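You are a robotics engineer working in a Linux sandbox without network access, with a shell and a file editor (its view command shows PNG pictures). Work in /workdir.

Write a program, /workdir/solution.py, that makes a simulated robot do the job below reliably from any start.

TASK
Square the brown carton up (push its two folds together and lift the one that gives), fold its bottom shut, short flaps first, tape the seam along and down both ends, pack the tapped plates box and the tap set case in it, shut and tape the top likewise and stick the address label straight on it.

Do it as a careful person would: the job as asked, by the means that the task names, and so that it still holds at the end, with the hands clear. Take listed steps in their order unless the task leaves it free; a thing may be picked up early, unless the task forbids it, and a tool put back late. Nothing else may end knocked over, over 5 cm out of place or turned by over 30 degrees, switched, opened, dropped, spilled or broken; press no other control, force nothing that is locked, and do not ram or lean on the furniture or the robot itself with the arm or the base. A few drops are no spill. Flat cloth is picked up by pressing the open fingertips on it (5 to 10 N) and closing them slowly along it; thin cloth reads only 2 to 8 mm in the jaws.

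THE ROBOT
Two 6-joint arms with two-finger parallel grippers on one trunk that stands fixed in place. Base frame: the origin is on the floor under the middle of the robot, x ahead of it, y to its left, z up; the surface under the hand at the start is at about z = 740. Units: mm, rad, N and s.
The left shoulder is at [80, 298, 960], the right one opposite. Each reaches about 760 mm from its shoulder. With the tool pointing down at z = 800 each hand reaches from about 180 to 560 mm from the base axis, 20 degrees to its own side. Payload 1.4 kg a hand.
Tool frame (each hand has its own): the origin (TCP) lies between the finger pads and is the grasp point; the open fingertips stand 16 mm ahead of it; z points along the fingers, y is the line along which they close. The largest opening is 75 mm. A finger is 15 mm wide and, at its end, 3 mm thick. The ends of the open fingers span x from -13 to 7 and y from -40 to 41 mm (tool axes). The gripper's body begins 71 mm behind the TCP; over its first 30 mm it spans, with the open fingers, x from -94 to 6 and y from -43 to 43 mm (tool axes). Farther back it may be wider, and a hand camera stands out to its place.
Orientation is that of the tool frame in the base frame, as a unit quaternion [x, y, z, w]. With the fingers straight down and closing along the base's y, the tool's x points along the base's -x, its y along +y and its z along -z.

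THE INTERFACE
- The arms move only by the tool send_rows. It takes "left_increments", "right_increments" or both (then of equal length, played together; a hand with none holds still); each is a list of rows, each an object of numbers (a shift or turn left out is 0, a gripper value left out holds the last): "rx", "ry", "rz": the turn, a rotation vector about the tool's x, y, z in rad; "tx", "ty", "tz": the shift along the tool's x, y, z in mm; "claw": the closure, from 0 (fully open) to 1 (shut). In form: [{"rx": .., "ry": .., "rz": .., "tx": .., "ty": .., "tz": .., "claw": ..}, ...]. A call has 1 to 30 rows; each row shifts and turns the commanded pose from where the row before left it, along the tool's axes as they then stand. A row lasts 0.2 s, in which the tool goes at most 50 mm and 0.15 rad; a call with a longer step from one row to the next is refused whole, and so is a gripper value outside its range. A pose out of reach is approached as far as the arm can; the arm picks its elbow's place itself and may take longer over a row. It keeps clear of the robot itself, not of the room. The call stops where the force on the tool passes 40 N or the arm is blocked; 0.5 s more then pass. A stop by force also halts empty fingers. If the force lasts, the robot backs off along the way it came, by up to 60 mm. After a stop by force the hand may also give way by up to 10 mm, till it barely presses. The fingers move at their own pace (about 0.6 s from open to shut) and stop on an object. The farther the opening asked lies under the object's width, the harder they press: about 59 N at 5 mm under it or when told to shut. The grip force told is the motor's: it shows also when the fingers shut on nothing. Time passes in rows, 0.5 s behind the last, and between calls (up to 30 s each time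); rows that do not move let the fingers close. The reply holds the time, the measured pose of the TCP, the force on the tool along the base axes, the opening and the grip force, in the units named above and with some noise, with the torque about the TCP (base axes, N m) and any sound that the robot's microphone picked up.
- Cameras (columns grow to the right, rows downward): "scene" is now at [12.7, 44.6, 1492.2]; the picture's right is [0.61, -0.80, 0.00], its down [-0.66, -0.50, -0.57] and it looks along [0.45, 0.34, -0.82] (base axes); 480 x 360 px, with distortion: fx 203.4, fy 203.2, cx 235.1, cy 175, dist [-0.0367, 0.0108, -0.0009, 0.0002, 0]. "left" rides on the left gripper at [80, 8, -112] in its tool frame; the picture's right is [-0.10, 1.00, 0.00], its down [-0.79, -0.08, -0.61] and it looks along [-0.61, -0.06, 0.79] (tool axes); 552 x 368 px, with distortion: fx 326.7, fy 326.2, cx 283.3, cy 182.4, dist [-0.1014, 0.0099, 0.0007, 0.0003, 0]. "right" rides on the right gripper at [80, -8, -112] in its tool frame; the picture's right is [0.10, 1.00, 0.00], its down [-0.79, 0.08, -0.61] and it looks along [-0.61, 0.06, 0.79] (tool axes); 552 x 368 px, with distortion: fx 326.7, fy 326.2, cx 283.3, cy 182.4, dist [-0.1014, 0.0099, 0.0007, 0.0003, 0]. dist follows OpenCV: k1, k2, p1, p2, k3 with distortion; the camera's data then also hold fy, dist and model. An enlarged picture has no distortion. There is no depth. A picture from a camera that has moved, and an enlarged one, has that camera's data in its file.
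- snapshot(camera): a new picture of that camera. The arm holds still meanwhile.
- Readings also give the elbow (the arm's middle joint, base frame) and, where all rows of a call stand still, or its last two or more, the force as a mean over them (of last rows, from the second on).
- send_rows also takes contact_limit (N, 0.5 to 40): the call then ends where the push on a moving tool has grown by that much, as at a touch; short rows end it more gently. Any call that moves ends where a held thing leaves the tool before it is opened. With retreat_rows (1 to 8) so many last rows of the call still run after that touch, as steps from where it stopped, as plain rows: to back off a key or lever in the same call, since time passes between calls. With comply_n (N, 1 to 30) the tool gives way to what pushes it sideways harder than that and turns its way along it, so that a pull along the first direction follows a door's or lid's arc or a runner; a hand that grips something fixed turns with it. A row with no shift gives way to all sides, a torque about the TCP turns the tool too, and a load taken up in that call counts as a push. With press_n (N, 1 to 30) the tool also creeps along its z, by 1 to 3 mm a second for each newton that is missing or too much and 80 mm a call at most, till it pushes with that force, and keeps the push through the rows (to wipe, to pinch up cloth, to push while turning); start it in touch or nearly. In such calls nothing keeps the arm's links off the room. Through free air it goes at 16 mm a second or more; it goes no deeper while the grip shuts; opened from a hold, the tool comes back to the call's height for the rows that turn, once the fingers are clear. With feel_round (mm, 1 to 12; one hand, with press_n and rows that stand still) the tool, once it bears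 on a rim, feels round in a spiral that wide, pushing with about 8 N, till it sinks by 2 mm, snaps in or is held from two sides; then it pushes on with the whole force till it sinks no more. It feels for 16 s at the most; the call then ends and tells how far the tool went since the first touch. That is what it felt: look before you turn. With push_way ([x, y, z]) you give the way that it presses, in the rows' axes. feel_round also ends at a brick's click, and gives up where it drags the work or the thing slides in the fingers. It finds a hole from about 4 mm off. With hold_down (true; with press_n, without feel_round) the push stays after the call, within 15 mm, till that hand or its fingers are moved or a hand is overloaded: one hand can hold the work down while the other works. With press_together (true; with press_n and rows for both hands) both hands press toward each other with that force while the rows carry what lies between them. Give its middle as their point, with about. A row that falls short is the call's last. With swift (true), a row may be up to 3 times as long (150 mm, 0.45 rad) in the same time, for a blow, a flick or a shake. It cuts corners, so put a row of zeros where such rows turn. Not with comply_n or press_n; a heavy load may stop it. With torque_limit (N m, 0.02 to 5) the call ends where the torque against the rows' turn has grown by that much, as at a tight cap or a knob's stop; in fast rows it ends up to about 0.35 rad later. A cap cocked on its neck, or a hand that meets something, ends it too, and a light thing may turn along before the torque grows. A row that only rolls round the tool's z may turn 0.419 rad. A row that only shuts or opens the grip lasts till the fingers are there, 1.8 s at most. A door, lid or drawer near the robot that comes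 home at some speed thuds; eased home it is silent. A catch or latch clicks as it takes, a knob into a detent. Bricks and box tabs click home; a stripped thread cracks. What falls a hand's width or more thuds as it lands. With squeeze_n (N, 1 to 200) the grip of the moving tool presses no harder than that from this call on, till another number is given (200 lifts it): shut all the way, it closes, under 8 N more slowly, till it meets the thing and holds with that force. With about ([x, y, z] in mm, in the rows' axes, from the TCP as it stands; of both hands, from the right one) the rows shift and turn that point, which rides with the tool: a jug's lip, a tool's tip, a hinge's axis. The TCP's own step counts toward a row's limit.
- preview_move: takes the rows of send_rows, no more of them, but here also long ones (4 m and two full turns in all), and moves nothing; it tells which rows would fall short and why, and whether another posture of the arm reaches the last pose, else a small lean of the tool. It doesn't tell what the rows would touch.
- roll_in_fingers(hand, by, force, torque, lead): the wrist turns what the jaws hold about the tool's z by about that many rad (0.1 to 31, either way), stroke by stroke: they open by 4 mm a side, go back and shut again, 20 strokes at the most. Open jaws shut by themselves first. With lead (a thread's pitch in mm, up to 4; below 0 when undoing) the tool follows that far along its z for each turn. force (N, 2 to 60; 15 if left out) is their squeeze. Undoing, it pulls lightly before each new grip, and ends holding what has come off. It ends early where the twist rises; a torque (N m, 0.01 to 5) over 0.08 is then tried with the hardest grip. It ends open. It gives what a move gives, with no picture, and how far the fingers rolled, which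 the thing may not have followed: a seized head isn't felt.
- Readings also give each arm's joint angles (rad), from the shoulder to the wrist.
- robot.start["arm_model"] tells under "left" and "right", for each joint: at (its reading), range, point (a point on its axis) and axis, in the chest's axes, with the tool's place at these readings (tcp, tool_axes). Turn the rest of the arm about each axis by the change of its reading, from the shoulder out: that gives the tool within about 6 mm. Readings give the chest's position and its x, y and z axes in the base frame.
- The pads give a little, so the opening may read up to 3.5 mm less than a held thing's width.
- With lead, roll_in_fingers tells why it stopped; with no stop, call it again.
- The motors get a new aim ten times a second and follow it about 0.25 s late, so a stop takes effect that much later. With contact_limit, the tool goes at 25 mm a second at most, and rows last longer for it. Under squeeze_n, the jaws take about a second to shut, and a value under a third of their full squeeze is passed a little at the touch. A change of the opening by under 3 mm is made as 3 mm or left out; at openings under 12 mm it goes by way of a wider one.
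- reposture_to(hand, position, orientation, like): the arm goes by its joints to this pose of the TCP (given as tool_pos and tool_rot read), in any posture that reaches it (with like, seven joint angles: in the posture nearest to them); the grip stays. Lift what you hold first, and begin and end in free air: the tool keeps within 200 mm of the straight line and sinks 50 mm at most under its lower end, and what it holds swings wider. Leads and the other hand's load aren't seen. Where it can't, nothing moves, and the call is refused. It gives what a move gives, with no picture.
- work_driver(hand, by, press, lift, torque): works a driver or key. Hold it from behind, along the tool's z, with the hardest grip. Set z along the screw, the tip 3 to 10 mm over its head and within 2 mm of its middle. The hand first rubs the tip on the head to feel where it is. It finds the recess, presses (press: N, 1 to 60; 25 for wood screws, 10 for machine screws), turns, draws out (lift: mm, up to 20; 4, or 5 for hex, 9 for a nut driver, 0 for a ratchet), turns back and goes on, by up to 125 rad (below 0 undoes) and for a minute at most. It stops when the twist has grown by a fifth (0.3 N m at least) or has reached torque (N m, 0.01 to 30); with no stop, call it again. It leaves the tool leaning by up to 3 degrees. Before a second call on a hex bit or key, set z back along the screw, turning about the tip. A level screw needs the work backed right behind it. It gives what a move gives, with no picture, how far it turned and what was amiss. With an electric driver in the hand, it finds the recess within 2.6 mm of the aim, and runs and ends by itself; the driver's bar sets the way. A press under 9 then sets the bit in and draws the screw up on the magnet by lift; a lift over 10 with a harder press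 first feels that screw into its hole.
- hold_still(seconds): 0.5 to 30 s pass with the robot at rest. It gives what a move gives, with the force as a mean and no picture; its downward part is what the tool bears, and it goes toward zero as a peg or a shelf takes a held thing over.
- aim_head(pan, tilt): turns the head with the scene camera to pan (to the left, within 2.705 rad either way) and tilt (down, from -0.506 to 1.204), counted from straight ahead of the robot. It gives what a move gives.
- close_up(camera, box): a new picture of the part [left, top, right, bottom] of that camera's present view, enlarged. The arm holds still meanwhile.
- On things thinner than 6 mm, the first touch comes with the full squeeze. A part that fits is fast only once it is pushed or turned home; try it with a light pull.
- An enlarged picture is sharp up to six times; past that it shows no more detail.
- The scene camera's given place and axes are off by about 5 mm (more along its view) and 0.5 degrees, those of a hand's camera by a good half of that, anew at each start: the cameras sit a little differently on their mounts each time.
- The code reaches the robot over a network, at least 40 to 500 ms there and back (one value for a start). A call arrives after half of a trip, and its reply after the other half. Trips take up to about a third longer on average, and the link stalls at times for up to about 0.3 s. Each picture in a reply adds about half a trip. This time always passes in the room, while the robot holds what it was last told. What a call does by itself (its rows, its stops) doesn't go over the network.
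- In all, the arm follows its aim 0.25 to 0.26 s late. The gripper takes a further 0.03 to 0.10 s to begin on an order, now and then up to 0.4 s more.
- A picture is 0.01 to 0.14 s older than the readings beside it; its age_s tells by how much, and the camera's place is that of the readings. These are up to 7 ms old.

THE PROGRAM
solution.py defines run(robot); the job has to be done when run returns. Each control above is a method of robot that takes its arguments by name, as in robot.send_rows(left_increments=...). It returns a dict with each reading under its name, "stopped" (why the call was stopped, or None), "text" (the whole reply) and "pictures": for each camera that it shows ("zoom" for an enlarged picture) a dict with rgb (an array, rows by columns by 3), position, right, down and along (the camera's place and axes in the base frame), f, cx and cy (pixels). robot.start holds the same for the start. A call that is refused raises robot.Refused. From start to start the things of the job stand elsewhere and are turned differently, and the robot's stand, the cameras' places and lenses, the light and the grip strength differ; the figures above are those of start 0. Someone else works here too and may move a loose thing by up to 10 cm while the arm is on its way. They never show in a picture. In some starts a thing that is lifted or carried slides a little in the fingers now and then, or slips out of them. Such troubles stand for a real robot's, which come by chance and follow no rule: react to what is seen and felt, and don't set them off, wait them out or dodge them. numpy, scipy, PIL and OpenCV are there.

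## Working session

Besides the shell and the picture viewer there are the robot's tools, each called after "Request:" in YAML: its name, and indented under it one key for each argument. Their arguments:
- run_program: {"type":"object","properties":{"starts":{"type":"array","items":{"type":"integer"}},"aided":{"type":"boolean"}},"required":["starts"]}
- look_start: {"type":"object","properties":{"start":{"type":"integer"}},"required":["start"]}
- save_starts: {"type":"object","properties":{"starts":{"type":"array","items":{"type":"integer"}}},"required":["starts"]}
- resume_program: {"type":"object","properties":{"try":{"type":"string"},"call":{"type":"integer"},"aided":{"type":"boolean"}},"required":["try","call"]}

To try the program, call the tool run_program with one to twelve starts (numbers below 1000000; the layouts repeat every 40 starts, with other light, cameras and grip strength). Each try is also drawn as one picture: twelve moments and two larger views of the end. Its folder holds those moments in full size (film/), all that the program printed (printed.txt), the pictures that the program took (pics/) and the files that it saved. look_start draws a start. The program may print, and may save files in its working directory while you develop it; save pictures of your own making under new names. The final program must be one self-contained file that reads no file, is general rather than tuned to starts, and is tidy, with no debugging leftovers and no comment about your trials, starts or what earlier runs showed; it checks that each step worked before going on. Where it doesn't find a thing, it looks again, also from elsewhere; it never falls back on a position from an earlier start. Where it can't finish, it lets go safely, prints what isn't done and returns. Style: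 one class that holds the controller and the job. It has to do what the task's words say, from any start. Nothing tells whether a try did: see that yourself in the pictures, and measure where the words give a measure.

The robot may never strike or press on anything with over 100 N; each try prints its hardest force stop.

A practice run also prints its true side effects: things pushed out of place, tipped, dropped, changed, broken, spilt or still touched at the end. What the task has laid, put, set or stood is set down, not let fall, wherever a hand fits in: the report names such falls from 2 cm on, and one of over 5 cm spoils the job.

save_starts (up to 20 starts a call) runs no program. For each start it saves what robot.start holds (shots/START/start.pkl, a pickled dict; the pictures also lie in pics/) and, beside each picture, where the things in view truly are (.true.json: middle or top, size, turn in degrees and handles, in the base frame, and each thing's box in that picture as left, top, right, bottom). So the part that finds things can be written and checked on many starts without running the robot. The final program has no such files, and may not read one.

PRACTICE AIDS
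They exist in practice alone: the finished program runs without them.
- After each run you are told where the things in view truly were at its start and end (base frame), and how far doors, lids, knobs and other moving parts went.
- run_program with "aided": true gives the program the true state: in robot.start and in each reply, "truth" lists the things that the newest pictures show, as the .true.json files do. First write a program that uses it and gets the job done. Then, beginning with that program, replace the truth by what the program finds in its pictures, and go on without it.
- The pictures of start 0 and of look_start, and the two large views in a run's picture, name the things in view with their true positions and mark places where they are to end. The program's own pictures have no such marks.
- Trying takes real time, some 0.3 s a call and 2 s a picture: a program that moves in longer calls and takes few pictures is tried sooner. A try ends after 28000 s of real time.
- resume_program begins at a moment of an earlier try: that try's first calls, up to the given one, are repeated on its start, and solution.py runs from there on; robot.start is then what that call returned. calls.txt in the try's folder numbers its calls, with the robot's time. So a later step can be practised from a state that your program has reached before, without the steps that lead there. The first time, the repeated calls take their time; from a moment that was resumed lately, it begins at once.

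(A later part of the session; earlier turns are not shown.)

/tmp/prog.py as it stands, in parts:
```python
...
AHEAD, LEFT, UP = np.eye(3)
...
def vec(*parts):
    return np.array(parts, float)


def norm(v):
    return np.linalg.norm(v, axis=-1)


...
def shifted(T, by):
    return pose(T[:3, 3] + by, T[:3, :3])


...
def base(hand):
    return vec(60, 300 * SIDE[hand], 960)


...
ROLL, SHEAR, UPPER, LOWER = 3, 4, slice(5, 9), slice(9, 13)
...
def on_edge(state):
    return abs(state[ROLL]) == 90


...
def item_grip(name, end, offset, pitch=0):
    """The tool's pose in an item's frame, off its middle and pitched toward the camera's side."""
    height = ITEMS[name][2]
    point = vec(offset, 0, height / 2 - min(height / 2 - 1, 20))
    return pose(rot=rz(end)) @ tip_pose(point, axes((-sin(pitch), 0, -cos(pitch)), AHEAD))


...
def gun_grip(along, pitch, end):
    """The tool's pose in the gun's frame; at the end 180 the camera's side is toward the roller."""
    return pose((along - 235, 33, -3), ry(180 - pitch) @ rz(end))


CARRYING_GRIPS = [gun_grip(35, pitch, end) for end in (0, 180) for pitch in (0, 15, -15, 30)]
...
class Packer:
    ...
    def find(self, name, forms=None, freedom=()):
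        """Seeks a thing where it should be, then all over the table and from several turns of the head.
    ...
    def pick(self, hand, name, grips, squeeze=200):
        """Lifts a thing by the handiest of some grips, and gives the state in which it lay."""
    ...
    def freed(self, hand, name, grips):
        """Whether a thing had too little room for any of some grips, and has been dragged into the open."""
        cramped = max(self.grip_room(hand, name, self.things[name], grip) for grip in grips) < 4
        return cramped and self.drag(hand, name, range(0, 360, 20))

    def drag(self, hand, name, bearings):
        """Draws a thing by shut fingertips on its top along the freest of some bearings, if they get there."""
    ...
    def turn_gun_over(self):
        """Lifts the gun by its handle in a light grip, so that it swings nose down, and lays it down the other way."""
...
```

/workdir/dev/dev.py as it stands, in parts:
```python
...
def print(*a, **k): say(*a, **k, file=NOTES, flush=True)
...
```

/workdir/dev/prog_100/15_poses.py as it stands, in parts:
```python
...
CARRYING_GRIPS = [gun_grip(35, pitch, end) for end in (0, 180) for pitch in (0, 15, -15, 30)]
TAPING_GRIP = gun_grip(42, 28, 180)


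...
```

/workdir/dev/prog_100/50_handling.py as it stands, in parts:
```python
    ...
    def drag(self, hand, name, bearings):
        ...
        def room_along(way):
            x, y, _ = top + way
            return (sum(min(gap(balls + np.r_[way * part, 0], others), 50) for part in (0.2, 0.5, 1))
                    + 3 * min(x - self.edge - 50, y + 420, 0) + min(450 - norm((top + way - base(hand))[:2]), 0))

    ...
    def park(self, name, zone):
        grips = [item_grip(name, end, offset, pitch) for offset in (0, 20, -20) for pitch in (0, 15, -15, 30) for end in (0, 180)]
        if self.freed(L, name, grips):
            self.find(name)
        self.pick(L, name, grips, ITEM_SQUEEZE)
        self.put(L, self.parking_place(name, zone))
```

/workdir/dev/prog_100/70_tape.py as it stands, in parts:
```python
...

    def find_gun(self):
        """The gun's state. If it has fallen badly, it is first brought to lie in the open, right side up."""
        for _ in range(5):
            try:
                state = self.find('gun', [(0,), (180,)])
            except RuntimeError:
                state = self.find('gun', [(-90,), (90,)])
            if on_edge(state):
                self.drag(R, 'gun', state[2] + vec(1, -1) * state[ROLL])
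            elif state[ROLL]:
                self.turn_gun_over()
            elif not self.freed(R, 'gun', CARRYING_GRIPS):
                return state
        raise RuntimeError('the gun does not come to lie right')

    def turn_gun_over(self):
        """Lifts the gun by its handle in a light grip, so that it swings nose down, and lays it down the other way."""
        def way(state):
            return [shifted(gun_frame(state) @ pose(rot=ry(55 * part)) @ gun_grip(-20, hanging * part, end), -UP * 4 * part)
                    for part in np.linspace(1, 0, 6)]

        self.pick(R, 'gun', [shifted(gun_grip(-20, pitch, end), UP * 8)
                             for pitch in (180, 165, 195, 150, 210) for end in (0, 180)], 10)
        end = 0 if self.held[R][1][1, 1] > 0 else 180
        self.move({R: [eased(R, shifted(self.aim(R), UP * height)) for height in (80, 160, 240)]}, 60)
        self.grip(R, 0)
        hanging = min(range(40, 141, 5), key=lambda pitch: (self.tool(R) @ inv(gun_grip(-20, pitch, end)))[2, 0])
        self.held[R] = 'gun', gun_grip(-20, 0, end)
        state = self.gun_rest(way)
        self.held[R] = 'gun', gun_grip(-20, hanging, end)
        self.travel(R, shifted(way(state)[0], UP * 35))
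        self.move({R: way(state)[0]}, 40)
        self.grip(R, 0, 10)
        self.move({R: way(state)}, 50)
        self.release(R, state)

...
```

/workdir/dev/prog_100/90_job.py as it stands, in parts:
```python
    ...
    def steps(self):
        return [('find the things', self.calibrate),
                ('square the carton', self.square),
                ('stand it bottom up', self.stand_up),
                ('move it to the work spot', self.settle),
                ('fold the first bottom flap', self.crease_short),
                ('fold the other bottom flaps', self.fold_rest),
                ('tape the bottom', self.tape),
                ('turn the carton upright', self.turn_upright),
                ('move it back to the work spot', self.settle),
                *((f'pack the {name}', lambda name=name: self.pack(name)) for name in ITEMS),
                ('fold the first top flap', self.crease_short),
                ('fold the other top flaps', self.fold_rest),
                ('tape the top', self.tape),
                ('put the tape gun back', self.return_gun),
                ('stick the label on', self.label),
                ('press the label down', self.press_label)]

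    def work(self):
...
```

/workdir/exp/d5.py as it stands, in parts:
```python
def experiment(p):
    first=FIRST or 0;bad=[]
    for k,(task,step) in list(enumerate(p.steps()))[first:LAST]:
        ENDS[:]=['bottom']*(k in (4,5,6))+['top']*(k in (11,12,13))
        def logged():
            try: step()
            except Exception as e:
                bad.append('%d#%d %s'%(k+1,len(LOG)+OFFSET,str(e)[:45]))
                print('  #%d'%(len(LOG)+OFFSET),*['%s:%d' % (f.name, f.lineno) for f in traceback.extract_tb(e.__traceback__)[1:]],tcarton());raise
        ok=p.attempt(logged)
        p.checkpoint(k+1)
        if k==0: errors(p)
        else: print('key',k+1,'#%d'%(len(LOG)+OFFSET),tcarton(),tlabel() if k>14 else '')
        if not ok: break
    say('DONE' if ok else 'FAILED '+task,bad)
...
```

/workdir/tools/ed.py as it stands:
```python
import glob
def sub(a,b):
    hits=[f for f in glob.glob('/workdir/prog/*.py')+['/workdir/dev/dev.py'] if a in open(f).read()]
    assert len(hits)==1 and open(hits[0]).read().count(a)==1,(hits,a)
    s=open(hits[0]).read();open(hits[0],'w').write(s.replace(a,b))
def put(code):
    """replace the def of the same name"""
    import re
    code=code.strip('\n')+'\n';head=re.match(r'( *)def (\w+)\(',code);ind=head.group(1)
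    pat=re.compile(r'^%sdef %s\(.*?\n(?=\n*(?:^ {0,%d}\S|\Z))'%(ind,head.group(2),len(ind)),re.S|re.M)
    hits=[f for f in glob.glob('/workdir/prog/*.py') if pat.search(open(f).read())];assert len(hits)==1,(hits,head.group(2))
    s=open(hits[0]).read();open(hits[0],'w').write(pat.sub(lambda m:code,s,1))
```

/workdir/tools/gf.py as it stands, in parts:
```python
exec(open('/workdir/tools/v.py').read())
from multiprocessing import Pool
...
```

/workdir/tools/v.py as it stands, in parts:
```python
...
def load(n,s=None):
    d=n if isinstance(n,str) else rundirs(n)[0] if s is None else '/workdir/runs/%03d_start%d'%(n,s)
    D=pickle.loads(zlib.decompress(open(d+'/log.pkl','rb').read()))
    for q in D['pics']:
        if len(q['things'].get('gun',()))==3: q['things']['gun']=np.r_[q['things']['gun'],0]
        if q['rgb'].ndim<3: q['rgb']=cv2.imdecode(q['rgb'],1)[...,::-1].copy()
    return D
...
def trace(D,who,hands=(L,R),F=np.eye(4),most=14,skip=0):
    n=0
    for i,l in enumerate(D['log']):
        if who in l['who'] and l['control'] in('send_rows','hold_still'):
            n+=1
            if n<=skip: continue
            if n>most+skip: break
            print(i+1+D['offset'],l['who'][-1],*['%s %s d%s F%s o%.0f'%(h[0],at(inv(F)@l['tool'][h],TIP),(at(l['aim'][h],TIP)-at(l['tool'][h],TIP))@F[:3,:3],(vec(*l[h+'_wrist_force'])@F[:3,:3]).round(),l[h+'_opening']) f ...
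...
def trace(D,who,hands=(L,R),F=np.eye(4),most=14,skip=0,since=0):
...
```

View /workdir/view/a.png

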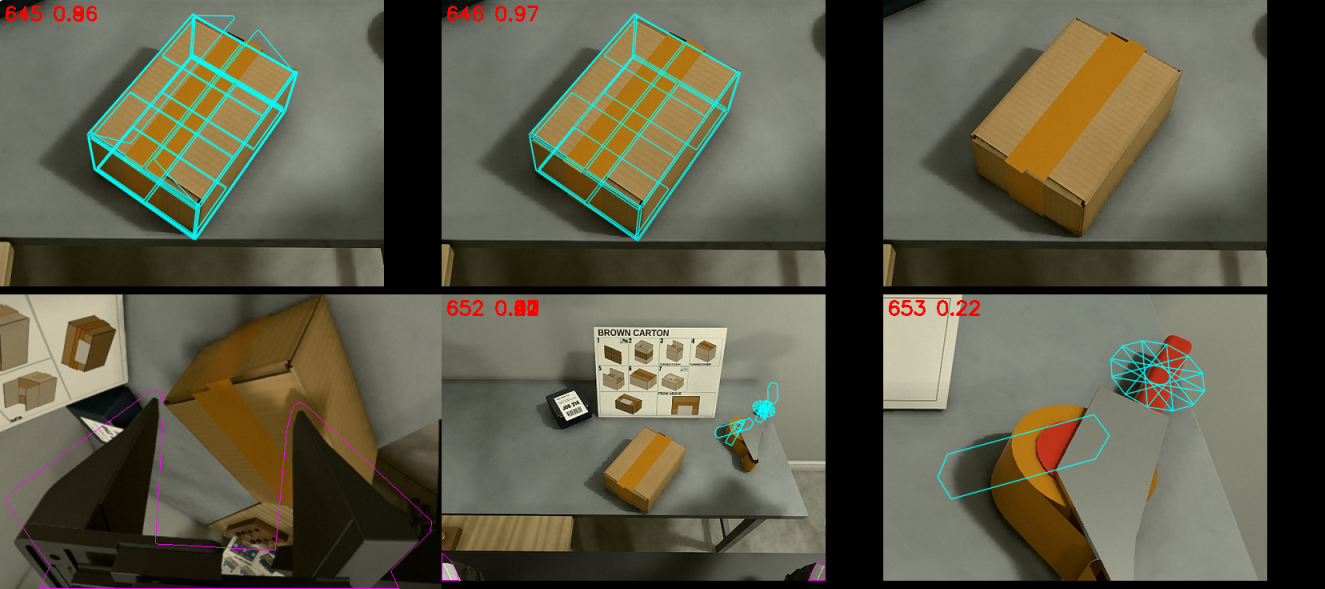

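```bash
cd /workdir && python3 - <<'E'
exec(open('tools/ed.py').read())
sub("""TAPING_GRIP = gun_grip(42, 28, 180)
""","""TURNING_GRIPS = [shifted(gun_grip(-20, pitch, end), UP * 8) for pitch in (180, 165, 195, 150, 210) for end in (0, 180)]
TAPING_GRIP = gun_grip(42, 28, 180)
""")
sub("""        self.pick(R, 'gun', [shifted(gun_grip(-20, pitch, end), UP * 8)
                             for pitch in (180, 165, 195, 150, 210) for end in (0, 180)], 10)
""","""        self.pick(R, 'gun', TURNING_GRIPS, 10)
""")
put('''
    def find_gun(self):
        """The gun's state. If it has fallen badly, it is first brought to lie in the open, right side up."""
        for _ in range(6):
            try:
                state = self.find('gun', [(0,), (180,)])
            except RuntimeError:
                state = self.find('gun', [(-90,), (90,)])
            if on_edge(state):
                self.drag(R, 'gun', state[2] + vec(1, -1) * state[ROLL])
            elif not self.freed(R, 'gun', TURNING_GRIPS if state[ROLL] else CARRYING_GRIPS):
                if not state[ROLL]:
                    return state
                self.turn_gun_over()
        raise RuntimeError('the gun does not come to lie right')
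''')
sub("min(450 - norm((top + way - base(hand))[:2]), 0))","min(400 - norm((top + way - base(hand))[:2]), 0))")
sub("""                ('put the tape gun back', self.return_gun),
                ('stick the label on', self.label),
                ('press the label down', self.press_label)]""","""                ('stick the label on', self.label),
                ('press the label down', self.press_label),
                ('put the tape gun back', self.return_gun)]""")
E
sed -i 's/tlabel() if k>14/tlabel() if k>13/' exp/d5.py; cat prog/85_label.py; ./build -r 100_start120 14 exp/d5.py
```

```text
    # Labelling

    def take_label(self):
        def near(state, grip, back=0, up=0):
            return frame('label', state) @ pose((-back, 0, up)) @ label_grip(*grip)

        def room(grip):
            poses = [near(state, grip, *by) for by in ((0, 0), (30, 8), (70, 100))]
            return min(self.room(L, poses, 30, self.obstacles('label') + TABLE_TOP), 14)

        state = self.find('label')
        grip = max(itertools.product(range(18, 51, 4), (1, -1)), key=room)
        state = self.approach('label', lambda state: {L: near(state, grip, 30, 8)}, 30)
        self.move({L: near(state, grip)}, 40)
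        self.grip(L, 0)
        self.move({L: [near(state, grip, *by) for by in ((10, 4), (30, 18), (55, 50), (70, 100))]}, 40)
        self.held[L], self.lifted[L] = ('label', label_grip(-14, grip[1])), self.aim(L)

    def stick_label(self):
        """Lays the label down from its far edge on, and holds it there while the fingers draw out from under it."""
        side = self.held[L][1][:3, 0] @ LEFT
        state = self.approach('carton', lambda state: {L: shifted(laying(state, side, 40), UP * 25)}, None)
        self.move({L: [laying(state, side, angle) for angle in range(40, -1, -8)]}, 30)
        self.travel(R, dabbing(state, -5, height=35), 0)
        self.move({R: dabbing(state, -5, force=7)}, 30)
        del self.held[L]
        self.move({L: [laying(state, side, 3)] * 4}, 30, {L: 14})
        self.move({L: [laying(state, side, 3, 35), laying(state, side, 30, 50)]}, 30)
        self.move({R: dabbing(state, -5, height=40)}, 80)
        self.misleading = np.r_[self.misleading, balls_of([(label_place(state), LABEL / 2 + (5, 5, 0))], 5)]

    def press_label(self):
        self.find('carton')
        state = self.approach('carton', lambda state: {R: dabbing(state, 0, height=40)}, 0)
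        self.move({R: [dabbing(state, along, across, *dab) for across in (0, -25, 25)
                       for along in (10, 29, 48, -10, -29, -48) for dab in ((12, 0), (0, 8), (0, 8), (0, 8), (12, 0))]}, 60)
        self.move({R: dabbing(state, -48, 25, 40)}, 80)
        place = label_place(self.find('carton'))
        middle = np.r_[place[:2, 3], bearing(place[:, 0])]
        seen, fit = find_bright(self.view(corners([(place, LABEL / 2)])), (pose(UP * place[2, 3]), LABEL / 2),
                                middle, (30, 30, 25))
        if fit < 0.45 or abs(seen[2] - middle[2]) > 6:
            raise RuntimeError('the label is not straight on the carton')

    def label(self):
        if L not in self.held:
            self.at_work()
            self.take_label()
        self.stick_label()
resume 100_start120 649
```

Request:
resume_program:
  try: "100_start120"
  call: 649
  aided: true

```text
start 120: the program ran to its end; ended at 1347 s after 99 calls; force stops 0; side effects: none; picture: runs/101_start120/film.png
truly, at the start (base frame, mm): tapped plates box middle [304.0, 335.0, 762.0], turned 59.0 degrees; brown carton inside top [429.0, 95.0, 813.0], turned -106.0 degrees; tap set case middle [484.0, 260.0, 754.0], turned 171.0 degrees; address label middle [638.0, 216.0, 815.0], turned -59.0 degrees; brown carton back bottom flap middle [350.0, -28.0, 751.0], turned to 0.0 degrees (shut 90.0, open 0.0); brown carton back wall middle [429.0, -51.0, 751.0], turned to 178.0 degrees (shut 90.0, open 0.0); brown carton front bottom flap middle [389.0, 106.0, 742.0], turned to 0.0 degrees (shut 90.0, open 0.0); brown carton left bottom flap middle [401.0, 134.0, 748.0], turned to 0.0 degrees (shut 90.0, open 0.0); brown carton back top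 flap middle [507.0, -73.0, 751.0], turned to 0.0 degrees (shut 90.0, open 0.0); brown carton left wall middle [475.0, 113.0, 748.0], turned to 2.0 degrees (shut 90.0, open 0.0); brown carton front top flap middle [545.0, 61.0, 742.0], turned to 0.0 degrees (shut 90.0, open 0.0); brown carton left top flap middle [550.0, 92.0, 748.0], turned to 0.0 degrees (shut 90.0, open 0.0); jig parts board middle [183.0, 615.0, 759.0], turned 0.0 degrees; label feeder middle [660.0, 229.0, 777.0], turned -59.0 degrees; jig base middle [-17.0, 545.0, 780.0], turned 0.0 degrees; red tape gun middle [500.0, -362.0, 769.0], turned 2.0 degrees
truly, at the end (base frame, mm): brown carton middle [453.0, 25.0, 787.0], turned -35.0 degrees; tapped plates box middle [379.0, -48.0, 769.0], turned -38.0 degrees; brown carton inside top [411.0, -34.0, 748.0], turned -35.0 degrees; tap set case middle [413.0, 6.0, 761.0], turned 143.0 degrees; address label middle [429.0, -16.0, 835.0], turned -125.0 degrees
truly, parts that move: brown carton back bottom flap turns from 90 (shut) to 0 (open) degrees: 0 at the start, 0 to 90.4 on the way, 90 at the end; brown carton back wall turns from 90 (shut) to 0 (open) degrees: 178 at the start, 45 to 178 on the way, 92.7 at the end; brown carton front bottom flap turns from 90 (shut) to 0 (open) degrees: 0 at the start, 0 to 90.4 on the way, 90 at the end; brown carton left bottom flap turns from 90 (shut) to 0 (open) degrees: 0 at the start, -1.1 to 100.9 on the way, 89.7 at the end; brown carton back top flap turns from 90 (shut) to 0 (open) degrees: 0 at the start, -0.7 to 90.4 on the way, 90.2 at the end; brown carton left wall turns from 90 (shut) to 0 (open) degrees: 2 at the start, 2 to 135 on the way, 87.3 at the end; brown carton front top flap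 turns from 90 (shut) to 0 (open) degrees: 0 at the start, -1.2 to 90.4 on the way, 90.3 at the end; brown carton left top flap turns from 90 (shut) to 0 (open) degrees: 0 at the start, -0.3 to 99.1 on the way, 90 at the end
DONE []
```

```bash
cd /workdir && cat runs/101_start120/notes.txt | cut -c1-200; python3 - <<'E'
exec(open('tools/v.py').read())
D=load(101)
trace(D,'drag',hands=(R,))
last=None
for i,l in enumerate(D['log']):
    t=[t for t in l.get('truth') or [] if 'gun' in t['name']]
    if t and l['control']=='send_rows' and (last is None or norm(np.subtract(t[0]['centre'],last))>12) and 'put' not in l['who']: print(i,l['who'][-3:],t[0]['centre'],t[0]['yaw'],t[0]['tilt']);last=t[0]['centre']
E
```

```text
  there? label scene True [ 0.8 -0.6  1.1] 0.77 pic 2
key 15 #666 [414. -36. 787.] yaw 55 tilt 90 wall [87.3]  [429.0, -16.0, 835.0] yaw -125.0 tilt 0 z [834.0, 835.0]
key 16 #685 [414. -36. 787.] yaw 55 tilt 90 wall []  STALE [429.0, -16.0, 835.0] yaw -125.0 tilt 0 z [834.0, 835.0]
  there? gun right False [ 19.4 -13.5   0. ] 0.97 pic 19
  there? gun right False [ 16.9 -12.   -0.8] 0.97 pic 24
key 17 #743 [414. -36. 787.] yaw 55 tilt 90 wall []  STALE [429.0, -16.0, 835.0] yaw -125.0 tilt 0 z [834.0, 835.0]
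calls 99 pics 30 cpu 10
691 travel r[550 -378 840] d[-288 -110 154] F[-3 1 0] o0 w[87.3]
692 move r[472 -376 798] d[76 0 40] F[4 0 15] o0 [414. -36. 787.] y55.0 t90 w[87.3]
693 move r[476 -376 800] d[-36 -1 -14] F[0 0 1] o0 [414. -36. 787.] y55.0 t90 w[87.3]
694 move r[473 -376 846] d[0 0 -49] F[0 -1 -1] o0 [414. -36. 787.] y55.0 t90 w[87.3]
0 ['find', 'stand_clear', 'travel'] [581.0, -394.0, 767.0] 147.0 175
42 ['freed', 'drag', 'move'] [510.0, -401.0, 769.0] 145.0 179
65 ['turn_gun_over', 'pick', 'move'] [507.0, -397.0, 790.0] 145.0 170
66 ['find_gun', 'turn_gun_over', 'move'] [580.0, -445.0, 918.0] 125.0 98
68 ['find_gun', 'turn_gun_over', 'travel'] [457.0, -350.0, 891.0] 33.0 66
70 ['find_gun', 'turn_gun_over', 'move'] [467.0, -350.0, 878.0] 34.0 61
72 ['find_gun', 'turn_gun_over', 'move'] [426.0, -377.0, 773.0] 40.0 6
82 ['return_gun', 'pick', 'move'] [431.0, -377.0, 808.0] 41.0 1
91 ['find', 'stand_clear', 'travel'] [505.0, -362.0, 769.0] 2.0 0
```

```bash
cd /workdir && ./build final && cp -r prog dev/prog_102 && wc solution.py && awk '{ if (length($0)>125) print FILENAME": "FNR": "length($0) }' solution.py; python3 -m pyflakes solution.py 2>&1 | head; python3 - <<'E'
import re,ast,collections
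s=open('/workdir/solution.py').read()
names=set(re.findall(r'^\s*def (\w+)',s,re.M))|set(re.findall(r'\b[A-Z][A-Z_]{2,}\b',s))
print([n for n in names if len(re.findall(r'\b'+n+r'\b',s))<2])
print(re.findall(r'.*(?:open\(|pickle|truth|import ).*',s))
print(len(re.findall(r'\n\n\n\n',s)),len(re.findall(r'\n\n\n    ',s)),len(re.findall(r' \n',s)))
E
head -30 solution.py
```

```text
 1905 11776 93393 solution.py
solution.py: 1312: 130
python3.13: No module named pyflakes
['TM_CCOEFF_NORMED', 'run', '__init__', 'RANSAC']
['import itertools', 'import cv2', 'import numpy as np', 'from scipy.ndimage import (binary_dilation, binary_erosion, binary_fill_holes, binary_opening,', 'from scipy.optimize import least_squares', 'from scipy.spatial.distance import cdist', 'from scipy.spatial.transform import Rotation']
0 1 0
"""Squares a flat carton up, tapes its bottom, packs two items, tapes its top and labels it.

Lengths are in mm, forces in N, joint angles in rad and all other angles in degrees.
A pose is a 4 x 4 matrix; a solid is a list of boxes, each a pose with its three half sizes.
"""
import itertools

import cv2
import numpy as np
from scipy.ndimage import (binary_dilation, binary_erosion, binary_fill_holes, binary_opening,
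                           distance_transform_edt, map_coordinates)
from scipy.optimize import least_squares
from scipy.spatial.distance import cdist
from scipy.spatial.transform import Rotation

L, R = 'left', 'right'
SIDE = {L: 1, R: -1}
OTHER = {L: R, R: L}
TABLE = 740.0
AHEAD, LEFT, UP = np.eye(3)
CORNERS = np.array(list(itertools.product((-1, 1), repeat=3)))
EDGES = np.argwhere(np.triu(CORNERS @ CORNERS.T == 1))


# Geometry

def vec(*parts):
    return np.array(parts, float)
```

```bash
cd /workdir && python3 - <<'E'
exec(open('tools/ed.py').read())
sub("""        grips = [item_grip(name, end, offset, pitch) for offset in (0, 20, -20) for pitch in (0, 15, -15, 30) for end in (0, 180)]
""","""        grips = [item_grip(name, end, offset, pitch)
                 for offset in (0, 20, -20) for pitch in (0, 15, -15, 30) for end in (0, 180)]
""")
import re
for f in sorted(glob.glob('prog/*.py')):
    s=open(f).read();print(f,repr(s[:6]),repr(s[-4:]),[s[m.start()-40:m.end()+30] for m in re.finditer(r'\n\n\n    ',s)])
E
```

```text
prog/10_geometry.py '"""Squ' ')]}\n' []
prog/15_poses.py '\n\n# Ho' '0]}\n' []
prog/20_vision.py '\n\n# Pi' '))}\n' []
prog/30_motion.py '\n\nclas' 'd)\n\n' []
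prog/40_look.py '\n    #' 'y()\n' []
prog/50_handling.py '\n    #' 'e))\n' []
prog/60_carton.py '\n    #' 'EST\n' []
prog/70_tape.py '\n    #' '0])\n' []
prog/80_pack.py '\n    #' "n')\n" []
prog/85_label.py '\n    #' 'l()\n' []
prog/90_job.py '\n    #' 'k()\n' []
```

```bash
cd /workdir && python3 - <<'E'
f='prog/30_motion.py';s=open(f).read();open(f,'w').write(s.rstrip('\n')+'\n')
E
./build final && rm -r dev/prog_102 && cp -r prog dev/prog_102 && cp solution.py dev/final_102.py && tail -5 solution.py
```

```text
        print('Not done: ' + '; '.join(task for task, _ in steps) if steps else 'The carton is packed, taped and labelled.')


def run(robot):
    Packer(robot).work()
```

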